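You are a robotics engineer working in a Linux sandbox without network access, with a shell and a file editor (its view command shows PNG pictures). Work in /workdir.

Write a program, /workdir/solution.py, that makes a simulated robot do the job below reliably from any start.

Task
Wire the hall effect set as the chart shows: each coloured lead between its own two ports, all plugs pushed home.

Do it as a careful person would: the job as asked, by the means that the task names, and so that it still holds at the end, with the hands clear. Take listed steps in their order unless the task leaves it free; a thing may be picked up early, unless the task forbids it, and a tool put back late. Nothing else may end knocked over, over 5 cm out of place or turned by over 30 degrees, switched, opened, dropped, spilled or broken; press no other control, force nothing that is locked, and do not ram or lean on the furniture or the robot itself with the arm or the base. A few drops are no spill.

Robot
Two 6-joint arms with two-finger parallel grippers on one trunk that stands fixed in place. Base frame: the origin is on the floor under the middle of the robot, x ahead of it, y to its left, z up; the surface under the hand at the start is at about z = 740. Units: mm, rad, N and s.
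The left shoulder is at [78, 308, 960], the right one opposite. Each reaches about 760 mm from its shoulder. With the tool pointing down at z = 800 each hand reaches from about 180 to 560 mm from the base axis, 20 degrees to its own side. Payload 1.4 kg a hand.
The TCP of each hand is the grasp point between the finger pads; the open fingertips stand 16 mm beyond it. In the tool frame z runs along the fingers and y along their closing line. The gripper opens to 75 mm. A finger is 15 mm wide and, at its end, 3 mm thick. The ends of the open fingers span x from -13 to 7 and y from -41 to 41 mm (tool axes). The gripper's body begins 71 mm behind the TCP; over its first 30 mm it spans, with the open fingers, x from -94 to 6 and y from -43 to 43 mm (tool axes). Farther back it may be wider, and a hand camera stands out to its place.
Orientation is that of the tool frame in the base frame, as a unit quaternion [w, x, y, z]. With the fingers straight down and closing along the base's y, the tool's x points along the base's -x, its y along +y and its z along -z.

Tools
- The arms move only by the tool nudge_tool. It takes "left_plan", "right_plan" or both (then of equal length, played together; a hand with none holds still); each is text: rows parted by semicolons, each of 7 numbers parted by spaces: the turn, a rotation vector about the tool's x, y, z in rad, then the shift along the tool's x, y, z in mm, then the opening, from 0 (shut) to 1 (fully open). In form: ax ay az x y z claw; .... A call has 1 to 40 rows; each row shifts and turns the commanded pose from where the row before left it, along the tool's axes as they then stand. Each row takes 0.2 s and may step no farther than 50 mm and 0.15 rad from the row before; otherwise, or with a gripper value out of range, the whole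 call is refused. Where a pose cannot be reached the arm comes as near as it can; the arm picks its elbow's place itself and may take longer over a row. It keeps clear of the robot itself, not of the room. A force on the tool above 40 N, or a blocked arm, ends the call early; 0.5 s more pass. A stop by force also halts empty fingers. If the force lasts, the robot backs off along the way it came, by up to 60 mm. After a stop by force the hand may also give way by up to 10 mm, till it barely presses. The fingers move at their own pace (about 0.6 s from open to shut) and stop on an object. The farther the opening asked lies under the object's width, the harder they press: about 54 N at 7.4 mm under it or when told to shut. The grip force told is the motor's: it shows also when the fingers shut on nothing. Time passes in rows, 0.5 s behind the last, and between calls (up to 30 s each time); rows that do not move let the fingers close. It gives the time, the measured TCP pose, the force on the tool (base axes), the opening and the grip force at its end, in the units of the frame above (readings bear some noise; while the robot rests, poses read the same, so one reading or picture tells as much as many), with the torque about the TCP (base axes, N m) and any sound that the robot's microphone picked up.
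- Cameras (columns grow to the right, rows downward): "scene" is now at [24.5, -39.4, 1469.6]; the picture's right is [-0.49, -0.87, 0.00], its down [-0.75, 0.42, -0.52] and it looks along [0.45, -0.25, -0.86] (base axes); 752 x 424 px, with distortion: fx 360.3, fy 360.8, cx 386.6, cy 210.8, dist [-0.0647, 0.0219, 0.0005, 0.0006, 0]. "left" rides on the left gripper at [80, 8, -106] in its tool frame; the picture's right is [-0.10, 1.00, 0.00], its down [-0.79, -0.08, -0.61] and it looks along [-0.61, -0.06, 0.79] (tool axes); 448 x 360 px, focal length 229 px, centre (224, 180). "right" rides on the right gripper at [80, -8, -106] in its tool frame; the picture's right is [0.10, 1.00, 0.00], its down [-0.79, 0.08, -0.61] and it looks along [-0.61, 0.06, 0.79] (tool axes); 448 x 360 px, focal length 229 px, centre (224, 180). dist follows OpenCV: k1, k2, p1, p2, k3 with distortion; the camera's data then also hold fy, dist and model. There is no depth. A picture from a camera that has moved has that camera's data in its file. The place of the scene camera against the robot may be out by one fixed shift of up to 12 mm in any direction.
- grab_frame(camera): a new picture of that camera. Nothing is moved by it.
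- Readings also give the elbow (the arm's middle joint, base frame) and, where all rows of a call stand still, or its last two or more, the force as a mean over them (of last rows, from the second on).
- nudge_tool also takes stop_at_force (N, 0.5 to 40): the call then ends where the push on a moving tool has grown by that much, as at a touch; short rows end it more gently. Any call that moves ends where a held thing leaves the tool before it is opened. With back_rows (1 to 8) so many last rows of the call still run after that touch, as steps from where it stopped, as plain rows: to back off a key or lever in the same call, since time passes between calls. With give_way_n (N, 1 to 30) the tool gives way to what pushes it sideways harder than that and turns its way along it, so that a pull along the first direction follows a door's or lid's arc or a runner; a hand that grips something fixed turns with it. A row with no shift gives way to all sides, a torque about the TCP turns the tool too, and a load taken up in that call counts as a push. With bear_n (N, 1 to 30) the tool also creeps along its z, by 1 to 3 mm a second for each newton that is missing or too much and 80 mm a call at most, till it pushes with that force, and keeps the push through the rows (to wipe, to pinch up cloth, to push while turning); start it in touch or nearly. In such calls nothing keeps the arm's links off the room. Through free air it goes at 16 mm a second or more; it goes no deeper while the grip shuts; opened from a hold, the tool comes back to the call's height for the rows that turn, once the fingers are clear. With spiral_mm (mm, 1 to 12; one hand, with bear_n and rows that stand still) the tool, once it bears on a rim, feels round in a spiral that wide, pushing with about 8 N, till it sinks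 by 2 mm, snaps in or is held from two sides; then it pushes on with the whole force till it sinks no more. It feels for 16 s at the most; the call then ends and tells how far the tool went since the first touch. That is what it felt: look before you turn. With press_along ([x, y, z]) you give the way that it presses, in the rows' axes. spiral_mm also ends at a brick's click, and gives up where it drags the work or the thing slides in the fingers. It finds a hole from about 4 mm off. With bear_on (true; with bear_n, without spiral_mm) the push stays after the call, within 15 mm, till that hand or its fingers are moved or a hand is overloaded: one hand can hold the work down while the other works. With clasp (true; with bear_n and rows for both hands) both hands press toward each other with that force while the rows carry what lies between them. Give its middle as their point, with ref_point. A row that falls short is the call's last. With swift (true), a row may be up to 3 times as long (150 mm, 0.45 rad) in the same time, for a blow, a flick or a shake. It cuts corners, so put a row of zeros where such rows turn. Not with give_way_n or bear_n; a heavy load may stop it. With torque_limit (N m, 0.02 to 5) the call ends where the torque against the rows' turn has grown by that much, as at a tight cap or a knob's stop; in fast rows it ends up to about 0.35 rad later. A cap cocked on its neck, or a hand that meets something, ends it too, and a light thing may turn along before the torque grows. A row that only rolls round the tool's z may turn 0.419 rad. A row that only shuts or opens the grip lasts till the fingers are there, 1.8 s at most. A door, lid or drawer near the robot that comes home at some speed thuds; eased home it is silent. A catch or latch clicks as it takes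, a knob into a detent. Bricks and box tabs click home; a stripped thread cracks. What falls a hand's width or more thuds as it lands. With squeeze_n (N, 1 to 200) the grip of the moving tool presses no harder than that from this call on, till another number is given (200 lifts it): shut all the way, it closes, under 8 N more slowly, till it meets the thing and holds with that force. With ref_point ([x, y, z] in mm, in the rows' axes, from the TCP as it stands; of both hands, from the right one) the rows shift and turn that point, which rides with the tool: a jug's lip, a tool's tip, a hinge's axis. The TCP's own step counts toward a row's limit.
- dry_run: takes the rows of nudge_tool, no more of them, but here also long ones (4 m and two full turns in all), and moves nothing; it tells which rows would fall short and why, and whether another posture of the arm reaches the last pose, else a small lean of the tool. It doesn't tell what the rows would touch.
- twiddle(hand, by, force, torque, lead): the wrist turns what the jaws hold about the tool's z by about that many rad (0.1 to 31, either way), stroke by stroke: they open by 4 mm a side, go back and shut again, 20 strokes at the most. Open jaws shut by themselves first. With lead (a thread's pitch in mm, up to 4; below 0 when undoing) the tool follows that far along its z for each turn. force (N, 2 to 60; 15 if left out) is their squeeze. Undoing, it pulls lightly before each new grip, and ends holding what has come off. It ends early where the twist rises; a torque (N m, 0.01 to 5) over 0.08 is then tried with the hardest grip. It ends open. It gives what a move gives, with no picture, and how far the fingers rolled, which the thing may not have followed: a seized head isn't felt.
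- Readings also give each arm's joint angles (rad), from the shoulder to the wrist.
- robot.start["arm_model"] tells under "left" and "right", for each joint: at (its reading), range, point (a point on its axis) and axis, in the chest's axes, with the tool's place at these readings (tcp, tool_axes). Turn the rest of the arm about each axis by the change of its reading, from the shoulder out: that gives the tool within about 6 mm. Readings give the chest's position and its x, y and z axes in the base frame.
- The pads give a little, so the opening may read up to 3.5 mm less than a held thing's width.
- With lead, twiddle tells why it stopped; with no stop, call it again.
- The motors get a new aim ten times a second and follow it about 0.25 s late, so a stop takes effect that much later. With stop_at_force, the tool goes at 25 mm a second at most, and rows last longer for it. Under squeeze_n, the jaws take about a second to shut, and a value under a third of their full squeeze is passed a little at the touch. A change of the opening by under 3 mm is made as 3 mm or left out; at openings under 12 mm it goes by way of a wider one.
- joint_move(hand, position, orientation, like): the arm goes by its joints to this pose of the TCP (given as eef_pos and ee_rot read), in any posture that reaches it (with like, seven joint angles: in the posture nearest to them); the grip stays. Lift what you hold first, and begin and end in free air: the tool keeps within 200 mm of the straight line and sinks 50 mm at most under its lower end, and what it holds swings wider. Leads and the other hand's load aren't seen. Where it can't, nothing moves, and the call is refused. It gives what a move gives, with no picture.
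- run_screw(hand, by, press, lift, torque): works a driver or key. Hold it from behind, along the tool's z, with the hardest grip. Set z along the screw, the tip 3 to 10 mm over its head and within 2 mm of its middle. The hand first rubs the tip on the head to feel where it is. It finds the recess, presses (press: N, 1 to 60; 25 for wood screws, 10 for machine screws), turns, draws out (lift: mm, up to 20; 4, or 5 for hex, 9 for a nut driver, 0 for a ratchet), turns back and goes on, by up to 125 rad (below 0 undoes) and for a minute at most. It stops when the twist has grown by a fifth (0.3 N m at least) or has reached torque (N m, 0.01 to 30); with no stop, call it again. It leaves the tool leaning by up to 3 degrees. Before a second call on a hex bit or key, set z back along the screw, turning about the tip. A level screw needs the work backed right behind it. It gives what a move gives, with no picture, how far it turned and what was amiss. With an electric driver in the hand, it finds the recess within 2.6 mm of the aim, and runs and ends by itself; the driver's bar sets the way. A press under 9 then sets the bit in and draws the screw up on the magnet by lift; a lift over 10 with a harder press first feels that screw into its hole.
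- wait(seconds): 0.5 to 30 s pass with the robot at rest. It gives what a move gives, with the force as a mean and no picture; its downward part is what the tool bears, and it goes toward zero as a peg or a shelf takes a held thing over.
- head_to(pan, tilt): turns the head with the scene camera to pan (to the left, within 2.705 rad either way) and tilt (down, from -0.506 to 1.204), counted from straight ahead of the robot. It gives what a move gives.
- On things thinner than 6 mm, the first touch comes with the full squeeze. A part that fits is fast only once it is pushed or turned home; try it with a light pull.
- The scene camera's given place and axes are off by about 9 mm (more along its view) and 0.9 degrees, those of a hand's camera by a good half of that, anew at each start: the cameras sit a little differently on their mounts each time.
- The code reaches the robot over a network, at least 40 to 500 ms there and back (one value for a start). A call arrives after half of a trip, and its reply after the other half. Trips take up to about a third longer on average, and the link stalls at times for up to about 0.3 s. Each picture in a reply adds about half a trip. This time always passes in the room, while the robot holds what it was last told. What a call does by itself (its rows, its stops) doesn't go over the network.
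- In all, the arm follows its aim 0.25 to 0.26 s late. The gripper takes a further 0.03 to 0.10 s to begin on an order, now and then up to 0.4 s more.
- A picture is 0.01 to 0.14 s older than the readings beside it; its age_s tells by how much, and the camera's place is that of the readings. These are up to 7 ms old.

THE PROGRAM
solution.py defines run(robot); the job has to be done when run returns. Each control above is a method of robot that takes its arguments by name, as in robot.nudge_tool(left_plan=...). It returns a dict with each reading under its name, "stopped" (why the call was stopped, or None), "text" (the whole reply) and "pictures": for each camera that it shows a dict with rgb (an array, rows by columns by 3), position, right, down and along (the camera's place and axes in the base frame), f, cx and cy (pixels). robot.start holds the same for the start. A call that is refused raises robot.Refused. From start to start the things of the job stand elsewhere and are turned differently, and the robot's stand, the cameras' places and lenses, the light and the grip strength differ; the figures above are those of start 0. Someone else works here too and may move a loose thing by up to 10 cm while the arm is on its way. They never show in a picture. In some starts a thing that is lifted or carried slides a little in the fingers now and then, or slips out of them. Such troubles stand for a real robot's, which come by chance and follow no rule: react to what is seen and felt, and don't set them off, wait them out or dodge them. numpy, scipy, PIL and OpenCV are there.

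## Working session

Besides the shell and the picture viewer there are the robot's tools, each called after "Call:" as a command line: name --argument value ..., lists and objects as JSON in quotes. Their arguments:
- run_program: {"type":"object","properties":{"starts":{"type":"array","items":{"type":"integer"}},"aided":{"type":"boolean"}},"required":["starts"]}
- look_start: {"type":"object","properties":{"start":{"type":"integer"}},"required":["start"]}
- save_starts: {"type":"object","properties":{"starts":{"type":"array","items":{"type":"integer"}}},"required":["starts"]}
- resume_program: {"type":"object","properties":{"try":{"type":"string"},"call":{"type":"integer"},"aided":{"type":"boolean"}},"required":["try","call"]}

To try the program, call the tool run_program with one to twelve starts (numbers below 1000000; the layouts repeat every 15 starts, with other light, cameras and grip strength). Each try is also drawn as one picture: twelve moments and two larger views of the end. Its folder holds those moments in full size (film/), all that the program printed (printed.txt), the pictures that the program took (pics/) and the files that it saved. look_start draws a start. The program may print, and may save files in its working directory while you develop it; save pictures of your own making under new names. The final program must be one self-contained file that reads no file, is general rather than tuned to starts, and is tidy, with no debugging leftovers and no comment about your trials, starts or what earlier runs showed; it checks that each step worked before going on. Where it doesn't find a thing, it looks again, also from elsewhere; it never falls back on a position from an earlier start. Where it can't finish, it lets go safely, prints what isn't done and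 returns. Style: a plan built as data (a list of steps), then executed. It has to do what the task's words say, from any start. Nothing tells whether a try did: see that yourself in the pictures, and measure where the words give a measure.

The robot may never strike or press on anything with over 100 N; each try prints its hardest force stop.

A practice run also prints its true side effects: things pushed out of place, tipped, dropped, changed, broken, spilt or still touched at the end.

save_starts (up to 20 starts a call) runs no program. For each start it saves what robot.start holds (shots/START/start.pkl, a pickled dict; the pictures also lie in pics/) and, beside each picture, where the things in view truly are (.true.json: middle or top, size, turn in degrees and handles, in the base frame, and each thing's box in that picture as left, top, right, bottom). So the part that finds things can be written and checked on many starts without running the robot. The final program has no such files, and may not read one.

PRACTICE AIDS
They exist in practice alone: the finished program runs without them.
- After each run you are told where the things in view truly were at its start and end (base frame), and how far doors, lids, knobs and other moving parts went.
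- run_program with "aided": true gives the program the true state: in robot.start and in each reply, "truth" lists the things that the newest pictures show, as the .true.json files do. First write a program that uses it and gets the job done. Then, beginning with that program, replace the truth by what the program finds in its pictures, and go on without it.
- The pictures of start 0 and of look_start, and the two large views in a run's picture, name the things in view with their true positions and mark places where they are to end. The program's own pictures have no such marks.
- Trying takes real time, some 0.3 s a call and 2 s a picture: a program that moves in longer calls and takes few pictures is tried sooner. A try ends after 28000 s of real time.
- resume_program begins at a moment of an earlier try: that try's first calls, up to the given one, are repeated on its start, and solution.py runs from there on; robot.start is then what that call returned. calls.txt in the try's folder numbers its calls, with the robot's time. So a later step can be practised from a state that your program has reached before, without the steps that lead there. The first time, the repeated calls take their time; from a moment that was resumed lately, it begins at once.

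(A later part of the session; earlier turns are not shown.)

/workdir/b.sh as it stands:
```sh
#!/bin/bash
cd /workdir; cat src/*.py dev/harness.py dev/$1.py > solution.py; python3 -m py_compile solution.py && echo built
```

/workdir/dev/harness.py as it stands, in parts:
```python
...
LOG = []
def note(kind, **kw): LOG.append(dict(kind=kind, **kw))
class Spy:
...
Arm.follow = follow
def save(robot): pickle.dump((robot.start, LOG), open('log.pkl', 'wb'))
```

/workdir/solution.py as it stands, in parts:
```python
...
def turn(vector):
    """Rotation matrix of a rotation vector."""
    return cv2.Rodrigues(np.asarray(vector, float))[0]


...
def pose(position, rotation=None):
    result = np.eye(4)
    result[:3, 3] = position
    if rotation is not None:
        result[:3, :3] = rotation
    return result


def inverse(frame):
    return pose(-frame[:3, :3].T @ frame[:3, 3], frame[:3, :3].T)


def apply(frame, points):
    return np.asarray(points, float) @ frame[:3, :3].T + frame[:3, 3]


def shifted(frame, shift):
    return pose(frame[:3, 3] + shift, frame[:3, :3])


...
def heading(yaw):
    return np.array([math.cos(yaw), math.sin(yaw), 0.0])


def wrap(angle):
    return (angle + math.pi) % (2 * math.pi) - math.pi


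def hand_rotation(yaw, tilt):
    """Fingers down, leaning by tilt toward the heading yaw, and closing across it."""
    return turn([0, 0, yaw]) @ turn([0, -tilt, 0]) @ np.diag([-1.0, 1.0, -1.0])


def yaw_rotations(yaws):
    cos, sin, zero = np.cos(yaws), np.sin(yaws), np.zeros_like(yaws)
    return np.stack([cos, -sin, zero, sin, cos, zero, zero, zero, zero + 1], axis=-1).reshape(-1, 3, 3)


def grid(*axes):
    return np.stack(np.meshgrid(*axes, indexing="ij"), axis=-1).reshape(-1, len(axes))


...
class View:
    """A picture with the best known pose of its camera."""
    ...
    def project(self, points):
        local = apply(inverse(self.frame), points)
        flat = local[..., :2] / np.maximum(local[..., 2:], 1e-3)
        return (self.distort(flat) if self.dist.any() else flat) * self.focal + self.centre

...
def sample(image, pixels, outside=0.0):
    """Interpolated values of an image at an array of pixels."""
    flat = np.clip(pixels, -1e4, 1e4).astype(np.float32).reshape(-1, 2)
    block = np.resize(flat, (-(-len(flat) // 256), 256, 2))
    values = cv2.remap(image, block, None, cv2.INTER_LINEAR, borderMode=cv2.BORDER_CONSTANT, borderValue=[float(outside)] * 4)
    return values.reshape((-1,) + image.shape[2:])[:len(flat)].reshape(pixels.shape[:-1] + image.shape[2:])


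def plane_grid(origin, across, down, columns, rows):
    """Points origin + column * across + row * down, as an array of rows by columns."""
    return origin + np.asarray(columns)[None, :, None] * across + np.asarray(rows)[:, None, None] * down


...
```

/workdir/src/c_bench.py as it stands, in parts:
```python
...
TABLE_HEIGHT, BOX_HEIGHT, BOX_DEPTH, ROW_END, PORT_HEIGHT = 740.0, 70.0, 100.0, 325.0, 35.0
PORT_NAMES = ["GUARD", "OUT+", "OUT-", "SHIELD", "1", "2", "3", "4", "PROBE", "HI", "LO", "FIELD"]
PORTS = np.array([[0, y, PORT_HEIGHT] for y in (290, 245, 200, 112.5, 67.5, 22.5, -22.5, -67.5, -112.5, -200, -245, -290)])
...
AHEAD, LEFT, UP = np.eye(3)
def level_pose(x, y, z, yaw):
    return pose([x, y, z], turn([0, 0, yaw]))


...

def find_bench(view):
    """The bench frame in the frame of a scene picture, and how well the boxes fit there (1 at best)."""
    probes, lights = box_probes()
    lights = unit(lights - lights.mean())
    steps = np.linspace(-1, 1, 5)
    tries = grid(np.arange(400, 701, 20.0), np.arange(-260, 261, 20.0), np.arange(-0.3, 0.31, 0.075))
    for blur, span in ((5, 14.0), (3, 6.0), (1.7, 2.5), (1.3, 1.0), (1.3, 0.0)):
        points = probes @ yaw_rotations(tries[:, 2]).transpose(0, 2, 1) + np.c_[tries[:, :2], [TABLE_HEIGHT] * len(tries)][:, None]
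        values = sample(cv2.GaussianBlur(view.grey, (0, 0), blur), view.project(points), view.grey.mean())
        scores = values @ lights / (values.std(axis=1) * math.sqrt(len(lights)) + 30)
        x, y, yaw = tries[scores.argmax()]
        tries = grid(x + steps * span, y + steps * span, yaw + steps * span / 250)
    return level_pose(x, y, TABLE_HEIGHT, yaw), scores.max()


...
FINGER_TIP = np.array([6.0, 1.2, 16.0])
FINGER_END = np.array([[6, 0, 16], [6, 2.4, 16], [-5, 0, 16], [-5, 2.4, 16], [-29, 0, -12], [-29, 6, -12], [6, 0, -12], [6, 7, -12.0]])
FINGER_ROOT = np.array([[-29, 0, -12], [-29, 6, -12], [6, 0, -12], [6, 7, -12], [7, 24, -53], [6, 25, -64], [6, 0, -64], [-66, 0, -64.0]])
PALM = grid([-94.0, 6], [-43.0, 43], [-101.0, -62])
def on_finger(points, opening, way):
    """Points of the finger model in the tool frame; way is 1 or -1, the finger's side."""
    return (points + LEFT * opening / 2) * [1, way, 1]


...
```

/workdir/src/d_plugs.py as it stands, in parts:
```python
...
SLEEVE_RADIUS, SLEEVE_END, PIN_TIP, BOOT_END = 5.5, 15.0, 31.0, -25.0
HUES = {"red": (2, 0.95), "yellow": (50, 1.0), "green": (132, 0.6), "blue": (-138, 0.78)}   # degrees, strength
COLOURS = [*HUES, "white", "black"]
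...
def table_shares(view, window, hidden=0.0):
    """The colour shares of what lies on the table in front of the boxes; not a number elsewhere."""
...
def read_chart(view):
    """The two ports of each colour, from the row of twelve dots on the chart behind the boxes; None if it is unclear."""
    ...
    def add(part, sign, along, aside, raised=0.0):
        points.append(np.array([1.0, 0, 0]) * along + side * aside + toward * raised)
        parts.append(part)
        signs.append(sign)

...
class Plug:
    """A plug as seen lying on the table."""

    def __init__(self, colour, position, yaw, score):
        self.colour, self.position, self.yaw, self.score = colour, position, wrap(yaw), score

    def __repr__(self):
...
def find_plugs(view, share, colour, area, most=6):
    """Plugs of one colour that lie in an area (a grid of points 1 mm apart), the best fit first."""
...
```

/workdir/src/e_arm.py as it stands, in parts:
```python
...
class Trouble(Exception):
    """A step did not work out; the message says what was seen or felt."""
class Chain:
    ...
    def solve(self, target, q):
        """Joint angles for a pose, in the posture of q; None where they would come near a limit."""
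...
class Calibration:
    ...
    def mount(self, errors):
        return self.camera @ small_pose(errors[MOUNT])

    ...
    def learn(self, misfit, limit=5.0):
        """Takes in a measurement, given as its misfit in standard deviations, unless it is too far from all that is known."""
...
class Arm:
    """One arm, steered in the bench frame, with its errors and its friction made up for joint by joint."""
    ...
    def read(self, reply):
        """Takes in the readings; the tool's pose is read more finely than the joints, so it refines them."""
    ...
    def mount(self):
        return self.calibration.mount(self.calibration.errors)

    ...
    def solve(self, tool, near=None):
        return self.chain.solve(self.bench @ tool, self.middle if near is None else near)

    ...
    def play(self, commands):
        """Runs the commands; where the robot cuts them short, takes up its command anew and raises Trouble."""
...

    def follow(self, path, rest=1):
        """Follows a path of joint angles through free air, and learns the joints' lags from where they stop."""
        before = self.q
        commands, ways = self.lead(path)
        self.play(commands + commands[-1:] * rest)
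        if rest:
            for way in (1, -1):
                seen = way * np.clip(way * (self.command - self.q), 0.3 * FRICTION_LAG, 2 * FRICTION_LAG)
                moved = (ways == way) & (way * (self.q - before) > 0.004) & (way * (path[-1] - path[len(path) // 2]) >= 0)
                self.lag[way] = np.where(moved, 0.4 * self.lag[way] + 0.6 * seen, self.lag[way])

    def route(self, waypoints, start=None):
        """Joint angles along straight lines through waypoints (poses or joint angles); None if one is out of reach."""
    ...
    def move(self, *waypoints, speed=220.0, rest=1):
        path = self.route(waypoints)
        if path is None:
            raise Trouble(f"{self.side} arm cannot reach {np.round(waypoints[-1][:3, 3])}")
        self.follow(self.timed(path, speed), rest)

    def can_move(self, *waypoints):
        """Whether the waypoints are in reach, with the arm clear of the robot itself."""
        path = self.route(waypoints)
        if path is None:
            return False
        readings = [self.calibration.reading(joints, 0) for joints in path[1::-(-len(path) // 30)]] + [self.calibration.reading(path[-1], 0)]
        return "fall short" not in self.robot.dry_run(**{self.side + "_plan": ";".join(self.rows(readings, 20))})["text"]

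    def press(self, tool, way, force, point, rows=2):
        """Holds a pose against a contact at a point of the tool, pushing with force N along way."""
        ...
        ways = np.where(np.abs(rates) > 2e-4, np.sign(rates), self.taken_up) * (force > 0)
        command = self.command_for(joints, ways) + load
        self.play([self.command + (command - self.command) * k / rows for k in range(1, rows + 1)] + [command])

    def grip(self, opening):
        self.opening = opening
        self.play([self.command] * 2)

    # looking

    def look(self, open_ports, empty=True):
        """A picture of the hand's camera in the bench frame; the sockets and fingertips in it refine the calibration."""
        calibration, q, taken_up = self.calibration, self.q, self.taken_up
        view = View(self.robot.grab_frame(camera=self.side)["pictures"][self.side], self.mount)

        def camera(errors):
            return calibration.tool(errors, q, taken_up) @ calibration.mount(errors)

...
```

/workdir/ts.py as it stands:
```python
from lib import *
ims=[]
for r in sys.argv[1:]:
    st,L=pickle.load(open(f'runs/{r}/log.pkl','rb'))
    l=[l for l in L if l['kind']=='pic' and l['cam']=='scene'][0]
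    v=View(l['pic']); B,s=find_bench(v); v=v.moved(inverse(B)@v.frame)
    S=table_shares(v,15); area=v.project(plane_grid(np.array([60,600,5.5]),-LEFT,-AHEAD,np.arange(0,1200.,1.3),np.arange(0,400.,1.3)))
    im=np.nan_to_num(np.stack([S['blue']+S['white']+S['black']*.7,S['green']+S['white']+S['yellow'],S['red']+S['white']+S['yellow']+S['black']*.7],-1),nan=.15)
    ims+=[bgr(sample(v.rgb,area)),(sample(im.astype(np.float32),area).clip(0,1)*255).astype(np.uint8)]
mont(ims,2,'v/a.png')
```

View /workdir/v/a.png

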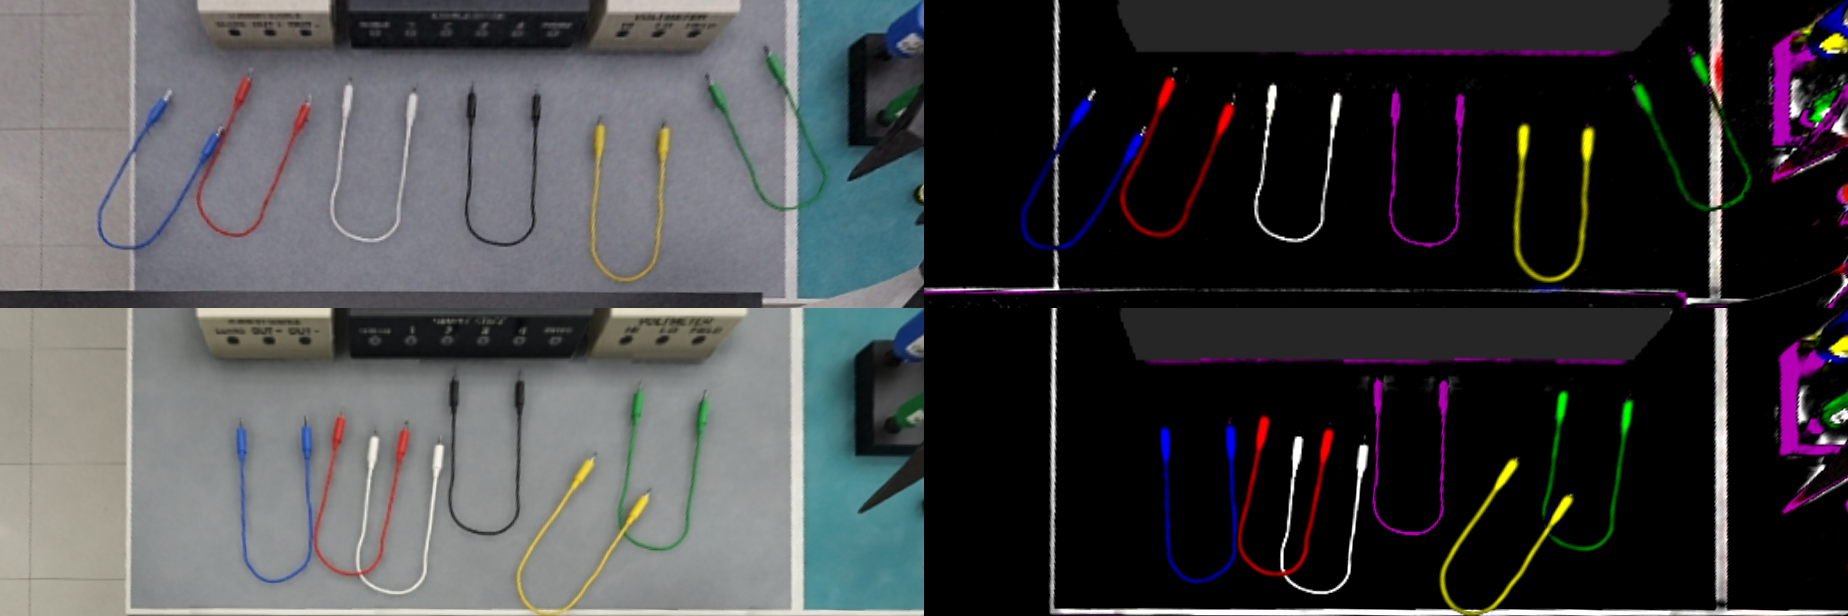

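```bash
cd /workdir && sed -i 's/"green": (132, 0.6)/"green": (132, 0.48)/' src/d_plugs.py && python3 - <<'E'
p='/workdir/src/d_plugs.py'; s=open(p).read()
s=s.replace('''        self.colour, self.position, self.yaw, self.score = colour, position, wrap(yaw), score
''','''        self.colour, self.position, self.yaw, self.score = colour, np.asarray(position, float), wrap(yaw), score
        self.frame = level_pose(*position, yaw)
''').replace("def __init__(self, colour, position, yaw, score):","def __init__(self, colour, position, yaw, score=1.0):")
s+='''

def table_area(x_from, x_to, y_from, y_to):
    """Points 1 mm apart at the height of a lying plug's axis."""
    return plane_grid(UP * SLEEVE_RADIUS, LEFT, AHEAD, np.arange(y_from, y_to), np.arange(x_from, x_to))


def clutter(view, shares, plug, points):
    """How much of other things lies at points around a plug (given in its frame)."""
    pixels = view.project(apply(plug.frame, points))
    others = np.max([np.nan_to_num(sample(share, pixels)) for colour, share in shares.items() if colour != plug.colour], axis=0)
    own = np.nan_to_num(sample(shares[plug.colour], pixels)) * (np.abs(points[..., 1]) > 12.5)
    return np.clip(np.maximum(others, own) * 2 - 0.5, 0, 1)


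class Survey:
    """What a scene picture shows of the leads."""

    def __init__(self, view):
        self.view, self.shares = view, table_shares(view, 15)
        pixels = view.project(table_area(-340, 0, -420, 420)[::4, ::4])
        self.maps = {colour: np.nan_to_num(sample(cv2.dilate(np.nan_to_num(share), np.ones((2, 2))), pixels)) > 0.45
                     for colour, share in self.shares.items()}

    def plugs(self, colour):
        """The loose plugs of a colour, the surest first; white ones count only within the mat's white border."""
        side, front = (MAT_END - 12, MAT_FRONT + 12) if colour == "white" else (MAT_END + 50, MAT_FRONT)
        found = find_plugs(self.view, self.shares[colour], colour, table_area(front, 60, -side, side), 10)
        return [plug for plug in found if plug.score > 0.5 and (plug.position[0] < -20 or abs(plug.position[1]) > ROW_END)]

    def is_filled(self, port, colour):
        """Whether the boot and cord of a plug of this colour stand out of a port."""
        points = PORTS[port] + grid([-36, -40, -44, -48], np.arange(-5, 6.0), [-1]).reshape(4, -1, 3)
        return np.nan_to_num(sample(self.shares[colour], self.view.project(points))).max(axis=1).mean() > 0.4

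    def touches(self, colour, others):
        near = ndimage.binary_dilation(self.maps[colour], iterations=2)
        return any((near & self.maps[other])[4:-8].sum() > 1 for other in others)

    def crowding(self, colour, points):
        """How thickly the other leads lie about these points of the table."""
        others = np.any([cells for name, cells in self.maps.items() if name != colour], axis=0).astype(np.float32)
        return sample(cv2.GaussianBlur(others, (0, 0), 3.2), (points[..., 1::-1] + [420, 340]) / 4, 1.0)
'''
open(p,'w').write(s)
p='/workdir/src/c_bench.py'; s=open(p).read()
s=s.replace('PORT_NAMES =','MAT_END, MAT_FRONT = 425.0, -335.0\nPORT_NAMES =')
s=s.replace('''def find_bench(view):
    """The bench frame in the frame of a scene picture, and how well the boxes fit there (1 at best)."""''','''def find_bench(view, near=None):
    """The bench frame in the frame of a scene picture, and how well the boxes fit there (1 at best)."""''')
s=s.replace('''    for blur, span in ((5, 14.0)''','''    if near is not None:
        tries = np.r_[near[:2, 3], math.atan2(near[1, 0], near[0, 0])] + grid(steps * 20, steps * 20, steps * 0.03)
    for blur, span in ((5, 14.0)''')
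open(p,'w').write(s)
p='/workdir/src/e_arm.py'; s=open(p).read()
s=s.replace('''    def follow(self, path, rest=1):
        """Follows a path of joint angles through free air, and learns the joints' lags from where they stop."""''','''    def follow(self, path, rest=1):
        """Follows a path of joint angles; where it comes to rest, the joints' lags are learnt anew."""''')
s=s.replace('''    # looking
''','''    def learn_table(self, q, taken_up):
        """Refines the calibration by readings at which the fingertips stood on the table."""
        self.calibration.learn(lambda errors: apply(self.calibration.tool(errors, q, taken_up), FINGER_TIP * [1, 0, 1])[2:] / 1.2, 3.0)

    # looking
''')
open(p,'w').write(s)
E
cat > src/f_plan.py <<'E'


# ---------------------------------------------------------------- choosing grips and places

BEST_TILT, TILTS = 0.5, (0.5, 0.6, 0.4, 0.7, 0.3)
PIN = AHEAD * PIN_TIP
NEAREST_CAMERA = 196.0        # mm ahead of the trunk's axis that a low hand's camera has to stay


def hand_is_clear(tool, opening, filled):
    """Whether the hand keeps off the boxes and off the plugs in the filled ports."""
    shares = np.linspace(0, 1, 6)[:, None, None]
    edges = [np.vstack([FINGER_END[:4], FINGER_ROOT[:4]]), np.vstack([FINGER_END[[6, 7, 4, 5]], FINGER_ROOT[[7, 5, 6, 4]]])]
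    finger = (edges[0] * shares + edges[1] * (1 - shares)).reshape(-1, 3)
    camera = grid([62, 98], [-24, 24], [-122, -90])
    x, y, z = apply(tool, np.vstack([on_finger(finger, opening, 1), on_finger(finger, opening, -1), PALM, camera])).T
    boxes = (x > -4) & (np.abs(y) < ROW_END + 4) & (z < BOX_HEIGHT + 4 + 45 * ((np.abs(y) < 25) & (x > 25)))
    plugs = [(np.abs(y - PORTS[port, 1]) < 9) & (x > -75) & (z < PORT_HEIGHT + 9) for port in filled]
    return not (boxes.any() or np.any(plugs))


class Grip:
    """A way for an arm to take a lying plug: from behind it, or backward, with the hand over its pin."""

    def __init__(self, arm, plug, tilt, backward=False):
        self.arm, self.plug, self.tilt, self.backward = arm, plug, tilt, backward
        self.along = 5.0 if backward else -11.0 - 15 * max(BEST_TILT - tilt, 0)
        self.aside, self.opening = 0.0, 22.0
        self.cost = 6 * abs(tilt - BEST_TILT) + 1.5 * backward

    def tool(self, raised=0.0):
        """The tool's pose with the fingertips so far over the table."""
        rotation = hand_rotation(self.plug.yaw + math.pi * self.backward, self.tilt)
        x, y, _ = apply(self.plug.frame, [self.along, self.aside, 0])
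        return pose([x, y, raised - (rotation @ FINGER_TIP)[2]], rotation)

    def held(self):
        """The plug's pose in the tool frame once the fingers have closed on it."""
        held = inverse(self.tool()) @ self.plug.frame
        held[1, 3] = 0
        return held

    def is_possible(self, filled):
        arm = self.arm
        camera = apply(arm.bench @ self.tool(), arm.mount[:3, 3])
        if camera[0] < NEAREST_CAMERA or not hand_is_clear(self.tool(), self.opening, filled):
            return False
        joints = [arm.solve(self.tool(raised)) for raised in (-4, 60)]
        if any(q is None for q in joints):
            return False
        self.cost += 3 * max(1.0 - joints[0][2], 0) + 0.5 * abs(joints[0][5])
        return True

    def avoid(self, view, shares, slop):
        """Shifts and narrows the grip away from cords beside the plug; gives the risk that remains."""
        alongs, asides = np.arange(-34, 35.0), np.arange(-22, 23.0)
        around = clutter(view, shares, self.plug, grid(alongs, asides, [-3.0]).reshape(len(alongs), len(asides), 3))
        options = []
        for shift in (0, -3, -6, 3, 7) if self.backward else (0, -3, -6):
            forward = (alongs - self.along - shift) * (-1 if self.backward else 1)
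            under = np.clip(np.minimum(forward + 2, 12 - forward) / slop + 1, 0, 1)
            risks, gaps = [], []
            for way in (1, -1):
                swept = [(np.max(around * under[:, None] * (way * asides > 6.5) * np.clip((gap + 2 - way * asides) / slop + 1, 0, 1)) * 10
                          + 6 * math.exp((SLEEVE_RADIUS - gap) / 1.7) + 0.02 * gap, gap) for gap in (8.0, 9.0, 10.5, 12.5)]
                risks.append(min(swept)[0])
                gaps.append(min(swept)[1])
            options.append((sum(risks) + 0.1 * abs(shift), shift, gaps))
        risk, shift, (left, right) = min(options)
        self.along, self.aside, self.opening = self.along + shift, (left - right) / 2, left + right
        across = around[alongs > -14][:, np.abs(asides) < 3].mean(axis=1).max()
        return risk + 3 * across


def aimed(held, port, roll, depth, shift=(0.0, 0.0)):
    """The tool's pose with the held plug's pin so deep in a port, the hand rolled about the pin."""
    return pose(PORTS[port] + [depth - PIN_TIP, *shift], turn([roll, 0, 0])) @ inverse(held)


def roll_for(arm, held, port):
    """The roll toward its own side with which an arm reaches a port at ease, and its cost; None if it cannot."""
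    options = []
    for roll in (0.0, 0.2, 0.4, 0.55):
        joints = arm.solve(aimed(held, port, -arm.outward * roll, 22))
        if joints is not None and joints[2] > 0.75:
            options.append((4 * roll + 12 * max(1.1 - joints[2], 0), -arm.outward * roll))
    return min(options)[::-1] if options else None


def laying_path(grip, tail, toward):
    """Tool poses that let the hanging plug down at tail and lay its cord behind it, bending toward a point."""
    arm = grip.arm
    side = math.copysign(1, apply(inverse(tail.frame), toward)[1])
    shoulder = apply(inverse(arm.bench), arm.chain.points[0])
    poses = []
    for height, back, aside, tilt in ((465, 0, 0, 1.2), (420, 0, 0, 1.2), (385, 40, 0, 1.1), (325, 105, 0, 1.0),
                                      (255, 130, 35, 0.8), (175, 100, 90, 0.65)):
        point = apply(tail.frame, [24 - back, side * aside, height - SLEEVE_RADIUS])
        yaw = math.atan2(*(point - shoulder)[1::-1]) * min(height / 420, 1)
        poses.append(pose(point + heading(yaw) * (-45 if grip.backward else 32), hand_rotation(yaw, tilt)))
    return poses


def raising_path(arm, tool):
    """Tool poses that lift a lead straight up from where its plug was taken, as far as the arm reaches."""
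    shoulder = apply(inverse(arm.bench), arm.chain.points[0])
    place = tool[:3, 3] * [1, 1, 0]
    yaw = math.atan2(*(place - shoulder)[1::-1])
    poses = [pose(place + UP * height, hand_rotation(yaw, tilt)) for height, tilt in ((200, 0.7), (340, 0.95), (465, 1.2))]
    return [p for p in poses if arm.solve(p) is not None]
E
cat > src/g_job.py <<'E'


# ---------------------------------------------------------------- the job

HEAD_TILT = 0.92
CARRY_HEIGHT = 75.0           # of the fingertips over the table
PUSH_FORCES = (3, 6, 9, 12, 15, 18, 21, 23)
GIVE = 0.33                   # mm by which the readings run ahead of the pin for each newton
HELD_WIDTHS = (8.0, 11.6)


class Job:
    """The steps of the wiring, and what is known between them."""

    def __init__(self, robot):
        self.robot = robot
        self.arms = [Arm(robot, side) for side in ("left", "right")]
        self.bench = self.chart = self.seen = None
        self.pan = 0.0
        self.filled = {}          # the colour in each port that has its plug
        self.freed = set()        # leads that were lifted clear of the others
        self.mishaps = []         # where grips have failed

    def open_ports(self, colour=None):
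        return [port for port in (self.chart[colour] if colour else range(len(PORTS))) if port not in self.filled]

    # looking at the bench

    def park(self):
        """Takes the empty hands up and out of the scene camera's view."""
        for arm in self.arms:
            if np.abs(arm.joints - arm.parked).max() > 0.25:
                low = self.bench is not None and arm.tool[2, 3] < 130
                up = [shifted(arm.tool, UP * (130 - arm.tool[2, 3]) - AHEAD * 20)] if low else []
                arm.move(*(up if arm.route(up) is not None else []), arm.parked, speed=235, rest=0)

    def scene_views(self):
        """Pictures of the bench in its frame: first the usual one, then with the head turned elsewhere."""
        self.park()
        for pan, tilt in ((0, 0), (0.3, 0.05), (-0.3, 0.05), (0, -0.15), (0, 0.2)):
            wanted = [self.pan + pan, HEAD_TILT + tilt]
            if self.seen != wanted:
                self.robot.head_to(pan=wanted[0], tilt=wanted[1])
                self.seen = wanted
            view = View(self.robot.grab_frame(camera="scene")["pictures"]["scene"])
            bench, fit = find_bench(view, self.bench)
            if fit > (0.8 if self.bench is None else 0.6):
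                yield view.moved(inverse(bench) @ view.frame), bench

    def find_set(self):
        for view, bench in self.scene_views():
            self.chart = read_chart(view)
            if self.chart:
                self.bench, self.pan = bench, math.atan2(bench[1, 3], bench[0, 3])
                for arm in self.arms:
                    arm.calibration.bench = bench
                return
        raise Trouble("the three boxes and their chart are not seen clearly")

    def calibrate(self, arm):
        """Looks at the sockets from poses like those of the work, until the arm knows where it is."""
        self.park()
        out = arm.outward
        back, inner = max(-170, 365 - self.bench[0, 3]), out * 20 - self.bench[1, 3]
        views = [(back, out * 156, 110, 0, 0.8, 0, 75), (back + 30, inner + out * 40, 80, -out * 0.3, 0.7, 0, 75),
                 (back, inner, 65, out * 0.5, 0.45, 0, 24), (-80, inner + out * 20, 65, 0, 0.5, out * 0.4, 12),
                 (-80, out * 270, 65, 0, 0.55, 0, 24), (back, out * 300, 65, -out * 0.6, 0.45, 0, 24)]
        good, way_in = 0, UP * 60
        for x, y, z, yaw, tilt, roll, opening in views * 2:
            tool = pose([x, y, z], turn([-roll, 0, 0]) @ hand_rotation(yaw, tilt))
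            if good < 5 or (good, x, y) == (5, *views[-1][:2]):
                if arm.can_move(shifted(tool, way_in), tool):
                    arm.opening = opening
                    arm.move(shifted(tool, way_in), tool)
                    arm.look(self.open_ports())
                    good, way_in = good + (len(arm.sockets) >= 3), UP * 0
        if good < 3:
            raise Trouble(f"the {arm.side} hand's camera does not find the sockets")

    def survey(self, colour):
        """A survey and the loose plugs of a colour in it; looks from elsewhere where none is seen."""
        for view, _ in self.scene_views():
            survey = Survey(view)
            plugs = survey.plugs(colour)[:len(self.open_ports(colour))]
            if plugs:
                return survey, plugs
        raise Trouble(f"no loose {colour} plug is seen")

    # choosing

    def grips(self, plugs, survey):
        """All ways to take one of the plugs, the best first."""
        found = []
        for plug, arm, backward in itertools.product(plugs, self.arms, (False, True)):
            for tilt in TILTS:
                grip = Grip(arm, plug, tilt, backward)
                if grip.is_possible(self.filled):
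                    grip.risk = copy.copy(grip).avoid(survey.view, survey.shares, 3.0)
                    failed = sum(np.linalg.norm(place - plug.position) < 20 for place in self.mishaps)
                    grip.cost += grip.risk + 5 * failed + 8 * max(0.7 - plug.score, 0)
                    found.append(grip)
        return sorted(found, key=lambda grip: grip.cost)

    def deliveries(self, grips, ports):
        """Pairs of a grip and a port that its arm can take the plug to, the best first."""
        found = []
        for grip, port in itertools.product(grips, ports):
            reach = None if grip.backward else roll_for(grip.arm, grip.held(), port)
            if reach:
                found.append((grip.cost + reach[1] + np.linalg.norm(PORTS[port] - grip.plug.position) / 150, grip, port))
        return [(grip, port) for _, grip, port in sorted(found, key=lambda option: option[0])]

    def places(self, survey, colour, port, allowed):
        """Free places, the best first, from which an arm could take a plug to a port."""
        options = grid(np.arange(max(372 - self.bench[0, 3], MAT_FRONT + 70), -104, 15.0), np.arange(-360, 361, 15.0), [0, -0.45, 0.45])
        points = np.c_[options[:, :2], [SLEEVE_RADIUS] * len(options)]
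        ahead = yaw_rotations(options[:, 2])[:, :, 0]
        costs = (sum(survey.crowding(colour, points + ahead * along) * weight for along, weight in ((-22, 10), (-6, 22), (12, 10)))
                 + np.linalg.norm(points - PORTS[port], axis=1) / 200 + np.abs(options[:, 2])
                 + np.maximum(400 - self.bench[0, 3] - options[:, 0], 0) / 40 + np.maximum(options[:, 0] + 135, 0) / 30)
        takers = [(arm, tilt) for arm in self.arms for tilt in (0.5, 0.6)
                  if roll_for(arm, Grip(arm, Plug(colour, points[0], 0), tilt).held(), port)]
        for k in np.argsort(costs):
            place = Plug(colour, points[k], options[k, 2])
            if allowed(place) and any(Grip(arm, Plug(colour, points[k] - LEFT * arm.outward * 30 + AHEAD * 10, place.yaw), tilt)
                                      .is_possible(self.filled) for arm, tilt in takers):
                yield place

    def setting_down(self, grip, place):
        """The grip as it stands when it has laid its plug at a place; None if the arm cannot do that."""
        moved = copy.copy(grip)
        moved.plug, moved.aside, moved.opening = place, 0.0, 20.0
        return moved if moved.is_possible(self.filled) else None

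    def plan_lift(self, grip, ports, survey):
        """Actions that lift a lead clear by one plug, lay the other where it can be taken, and deliver or set down the first."""
        colour, arm = grip.plug.colour, grip.arm
        port = next((port for _, port in self.deliveries([grip], ports)), None)
        if port is None:
            port, other = sorted(ports, key=lambda p: -arm.outward * PORTS[p, 1])
            downs = (self.setting_down(grip, place) for place in self.places(survey, colour, port, lambda p: self.setting_down(grip, p)))
            ends = [(down.plug.position, (self.set_down, down)) for down in itertools.islice(downs, 0, 30, 6)]
        else:
            other = next(p for p in ports if p != port)
            ends = [(PORTS[port], (self.insert, port))]
        for end, last in ends:
            def allowed(place):
                offset = apply(inverse(place.frame), end)
                return (abs(offset[1]) > 70 and np.linalg.norm(offset) < 280
                        and all(arm.solve(tool) is not None for tool in laying_path(grip, place, end)))
            for tail in itertools.islice(self.places(survey, colour, other, allowed), 0, 40, 4):
                path = laying_path(grip, tail, end)
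                if arm.can_move(*path):
                    return [(self.pick, grip), (self.lift_out, path), last]
        return None

    def plan_shift(self, grip, ports, survey):
        """Actions that set a plug down where it can be taken to its port."""
        colour = grip.plug.colour
        anchors = [PORTS[port] for port in self.chart[colour] if port in self.filled]

        def allowed(place):
            return (all(np.linalg.norm(place.position - anchor) < 330 for anchor in anchors)
                    and np.linalg.norm(place.position - grip.plug.position) > 25 and self.setting_down(grip, place))
        place = next(self.places(survey, colour, ports[0], allowed), None)
        return place and [(self.pick, grip), (self.set_down, self.setting_down(grip, place))]

    def next_actions(self, colour):
        """What to do next for a lead, as a list of actions with their arguments."""
        ports = self.open_ports(colour)
        survey, plugs = self.survey(colour)
        self.last_survey = survey
        grips = self.grips(plugs, survey)
        direct = self.deliveries(grips, ports)
        clean = [(grip, port) for grip, port in direct if grip.risk < 5]
        if len(ports) == 2:
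            both = [(a, p) for a, p in clean if any(b.plug is not a.plug and q != p for b, q in clean)]
            tangled = colour not in self.freed and survey.touches(colour, set(self.filled.values()))
            choices = [] if tangled else both or (clean if colour in self.freed else [])
        else:
            choices = direct
        for grip, port in choices[:6]:
            if grip.arm.can_move(grip.tool(120), grip.tool()):
                return [(self.pick, grip), (self.insert, port)]
        served = {id(grip) for grip, _ in direct}
        for grip in sorted(grips, key=lambda grip: grip.cost - 2 * (id(grip) in served))[:8]:
            actions = grip.arm.can_move(grip.tool(120), grip.tool()) and (
                len(ports) == 2 and self.plan_lift(grip, ports, survey) or self.plan_shift(grip, ports, survey))
            if actions:
                return actions
        raise Trouble(f"no hand can take a {colour} plug")

    # handling a plug

    def pick(self, grip):
        """Takes a lying plug: looks at it from above, sets the fingertips on the table beside it, and closes."""
        arm, colour, expected = grip.arm, grip.plug.colour, grip.plug
        self.arm, self.colour = arm, colour
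        self.mishaps.append(expected.position)
        arm.opening = 25.0
        arm.move(grip.tool(120), grip.tool(50))
        view, hidden = arm.look(self.open_ports())
        shares = table_shares(view, 61, hidden)
        x, y, _ = expected.position
        near = [plug for plug in find_plugs(view, shares[colour], colour, table_area(x - 45, x + 45, y - 45, y + 45), 4)
                if plug.score > 0.55 and abs(wrap(plug.yaw - expected.yaw)) < 0.6]
        if not near:
            raise Trouble(f"the {expected} is not there")
        grip.plug = min(near, key=lambda plug: np.linalg.norm(plug.position - expected.position))
        grip.avoid(view, shares, 2.0)
        if not grip.is_possible(self.filled):
            raise Trouble(f"the {grip.plug} cannot be taken as it lies")
        arm.opening = grip.opening
        arm.move(shifted(grip.tool(32), -heading(grip.plug.yaw + math.pi * grip.backward) * 3), grip.tool(15), speed=120)
        self.touch_table(arm, grip)
        touch = arm.q, arm.taken_up
        arm.grip(0)
        if not HELD_WIDTHS[0] < arm.width < HELD_WIDTHS[1]:
            width = arm.width
            arm.grip(grip.opening)
            raise Trouble(f"the fingers closed to {width} mm on the {grip.plug}")
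        self.held = grip.held()
        self.held[:3, 3] = (inverse(arm.tool) @ grip.plug.frame)[:3, 3] * [1, 0, 1]
        arm.learn_table(*touch)
        self.held = grip.held()
        self.measure(arm)
        arm.move(shifted(arm.tool, UP * 22), speed=100, rest=0)
        self.measure(arm)
        self.mishaps.pop()

    def touch_table(self, arm, grip):
        arm.move(grip.tool(2), speed=50, rest=0)
        arm.press(grip.tool(), -UP, 2.5, FINGER_TIP * [1, 0, 1], rows=1)

    def measure(self, arm):
        arm.look(self.open_ports(), empty=False)

    def check_held(self, arm):
        if arm.width < HELD_WIDTHS[0] - 4:
            raise Trouble(f"the {self.colour} plug has left the fingers")

    def lift_out(self, path):
        """Lifts the held lead until it hangs free, then lays it down along a path."""
        arm = self.arm
        arm.move(*raising_path(arm, arm.tool), path[0], speed=170, rest=4)
        self.check_held(arm)
        arm.move(*path[1:], speed=150, rest=0)
        self.freed.add(self.colour)

    def carry(self, arm, tool):
        """Waypoints that carry the held plug over the other leads to above a pose."""
        here = arm.tool
        up = shifted(here, UP * (CARRY_HEIGHT - here[2, 3]) + (tool[:3, 3] - here[:3, 3]) * [0.15, 0.15, 0])
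        return [up] if here[2, 3] < CARRY_HEIGHT and arm.solve(up) is not None else []

    def set_down(self, grip):
        """Lays the held plug on the table and lets go of it."""
        arm = self.arm
        arm.move(*self.carry(arm, grip.tool()), grip.tool(CARRY_HEIGHT - 15), grip.tool(14), speed=170)
        self.check_held(arm)
        self.touch_table(arm, grip)
        arm.grip(grip.opening)
        arm.move(grip.tool(35), speed=120, rest=0)

    def insert(self, port):
        """Brings the held plug's pin to a port, feels for the hole and pushes the plug home."""
        arm = self.arm
        reach = roll_for(arm, self.held, port)
        if not reach:
            raise Trouble(f"the {arm.side} arm does not reach port {PORT_NAMES[port]}")
        roll = reach[0]
        before = shifted(aimed(self.held, port, roll, -55), UP * 22)
        arm.move(*self.carry(arm, before), before, aimed(self.held, port, roll, -27), speed=190)
        self.check_held(arm)
        self.measure(arm)
        offsets = grid(*[np.arange(-8, 8.1, 0.5)] * 2)
        belief = (1 + np.sum((offsets / [1.6, 2.2]) ** 2, axis=1) / 4) ** -3
        for attempt in range(8):
            chance = cv2.GaussianBlur(belief.reshape(33, 33), (0, 0), 3.5, borderType=cv2.BORDER_CONSTANT)
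            shift = offsets[chance.argmax()]
            if attempt:
                arm.move(aimed(self.held, port, roll, -26, shift), speed=100, rest=0)
            arm.move(aimed(self.held, port, roll, -8, shift), speed=70)
            arm.move(aimed(self.held, port, roll, 3, shift), speed=45, rest=0)
            touched = apply(arm.tool @ self.held, PIN) - PORTS[port]
            if self.push(arm, port, roll):
                self.filled[port] = self.colour
                self.let_go(arm, roll)
                return
            self.check_held(arm)
            belief *= 1 - 0.9 / (1 + np.exp((np.linalg.norm(offsets - touched[1:], axis=1) - 2.4) / 0.4))
        arm.move(aimed(self.held, port, roll, -30), speed=100, rest=0)
        raise Trouble(f"the {self.colour} plug does not go into port {PORT_NAMES[port]}")

    def push(self, arm, port, roll):
        """Pushes harder and harder as long as the pin sinks in; tells whether the plug snapped home."""
        pin, depths, heard = apply(self.held, PIN), [], len(arm.sounds)
        depth, *shift = apply(arm.tool, pin) - PORTS[port]
        for force in PUSH_FORCES:
            home = any("snap" in sound for sound in arm.sounds[heard:])
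            arm.press(aimed(self.held, port, roll, depth + 3, shift), AHEAD, force, pin, rows=1)
            depth = apply(arm.tool, pin)[0]
            depths.append(depth - GIVE * force)
            if home or (len(depths) == 3 and depths[2] - depths[0] < 1.5 and depths[2] < 7):
                break
        arm.play([arm.command + (arm.q - arm.command) * share for share in (0.4, 0.75, 1.0)])
        return any("snap" in sound for sound in arm.sounds[heard:])

    def let_go(self, arm, roll):
        arm.grip(23.0)
        arm.move(shifted(arm.tool, turn([roll, 0, 0]) @ [-14, 0, 32]), speed=100, rest=0)

    def recover(self):
        """Sets down what a hand still holds, and opens the hands."""
        for arm in self.arms:
            if arm.opening == 0 and arm.width > HELD_WIDTHS[0] - 4:
                tool = arm.tool
                place = [min(tool[0, 3], -120), tool[1, 3], SLEEVE_RADIUS]
                self.set_down(Grip(arm, Plug(self.colour, place, 0.0), BEST_TILT))
            elif arm.opening == 0:
                arm.grip(22.0)

    # the steps of the plan

    def wire(self, colour):
        """Works on a lead until both its plugs are home."""
        for _ in range(8):
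            if not self.open_ports(colour):
                return
            try:
                for action, argument in self.next_actions(colour):
                    action(argument)
            except Trouble as trouble:
                print(f"{colour} lead: {trouble}")
                self.recover()

    def order(self):
        """The colours in the order of work: those whose plugs lie nearest to the boxes, and would be covered, come first."""
        survey = Survey(next(self.scene_views())[0])
        return sorted(COLOURS, key=lambda colour: -min([plug.position[0] for plug in survey.plugs(colour)[:2]], default=-500))
E
cat >> dev/harness.py <<'E'
def truth_of(job):
    a = job.arm; T = [t for t in (job.robot.truth or []) if t['name'] == job.colour + ' plug']
    if not T: return None
    tcp = a.chain.forward(a.q)[:3, 3]; t = min(T, key=lambda t: np.linalg.norm(np.array(t['centre']) - tcp))
    return t['centre'], t['yaw'], t.get('tilt')
def traced(name):
    f = getattr(Job, name)
    def g(self, *a, **k):
        d = a[0]
        if isinstance(d, Grip): d = f'{d.arm.side} {d.plug} tilt {d.tilt} back {d.backward} cost {d.cost:.1f}'
        elif isinstance(d, list): d = d[0][:3, 3]
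        print(f'[{self.robot.time:.0f} #{self.robot.calls}] {name} {d}'); note('step', name=name, arg=str(d), call=self.robot.calls, time=self.robot.time)
        return f(self, *a, **k)
    setattr(Job, name, g)
for _n in ('pick', 'lift_out', 'set_down', 'insert'): traced(_n)
_measure = Job.measure
def measure(self, arm, *a, **k):
    h0 = self.held.copy(); n = len(LOG); r = _measure(self, arm, *a, **k)
    for l in LOG[n:]:
        if l['kind'] == 'pic': l.update(held0=h0, held=self.held.copy(), colour=self.colour, true=truth_of(self))
    return r
Job.measure = measure
_push = Job.push
def push(self, arm, port, roll):
    tip = lambda: apply(arm.tool @ self.held, PIN) - PORTS[port]
    t0, tr0 = tip(), truth_of(self); seq = []; press = arm.press
    def spy(tool, way, force, *a, **k):
        n = len(arm.sounds); press(tool, way, force, *a, **k); seq.append((force, round(tip()[0] - GIVE * force, 1), *arm.sounds[n:]))
    arm.press = spy
    try: r = _push(self, arm, port, roll)
    finally: del arm.press
    print('    push', PORT_NAMES[port], 'roll', roll, 'touch', t0.round(1), tr0, ' '.join(f'{s[0]}:{s[1]}' + '!' * (len(s) > 2) for s in seq), r, truth_of(self))
    note('push', port=port, side=arm.side, roll=roll, touch=t0, true0=tr0, seq=seq, ok=r, true1=truth_of(self), colour=self.colour, held=self.held.copy())
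    return r
Job.push = push
E
sed -i 's/^def save(robot)/def save(robot)/' dev/harness.py
cat > dev/m1.py <<'E'
def run(robot):
    robot = Spy(robot)
    try:
        job = Job(robot); job.find_set()
        for a in job.arms: job.calibrate(a)
        order = job.order(); print(order)
        for c in order: job.wire(c)
        job.park(); s = Survey(next(job.scene_views())[0])
        print('FILLED', len(job.filled), [s.is_filled(p, c) for p, c in job.filled.items()], [a.sounds.count('heard: pop') for a in job.arms])
    finally: save(robot)
E
./b.sh m1
```

```text
built
```

```bash
cd /workdir && ls && wc -l src/*.py dev/*.py solution.py
```

```text
__pycache__
b.sh
ba.py
ba2.py
ba3.py
ba4.py
ba5.py
ba6.py
cam.py
common.py
dev
kin.py
lib.py
mont.py
pics
runs
shots
solution.py
src
start0
t1.py
tp.py
ts.py
v
    94 src/a_geometry.py
    92 src/b_view.py
   152 src/c_bench.py
   208 src/d_plugs.py
   322 src/e_arm.py
   110 src/f_plan.py
   340 src/g_job.py
    25 dev/c1.py
    16 dev/cal.py
    17 dev/fr.py
    25 dev/g1.py
    49 dev/g2.py
    30 dev/g3.py
    65 dev/harness.py
    10 dev/m1.py
    24 dev/util.py
  1393 solution.py
  2972 total
```

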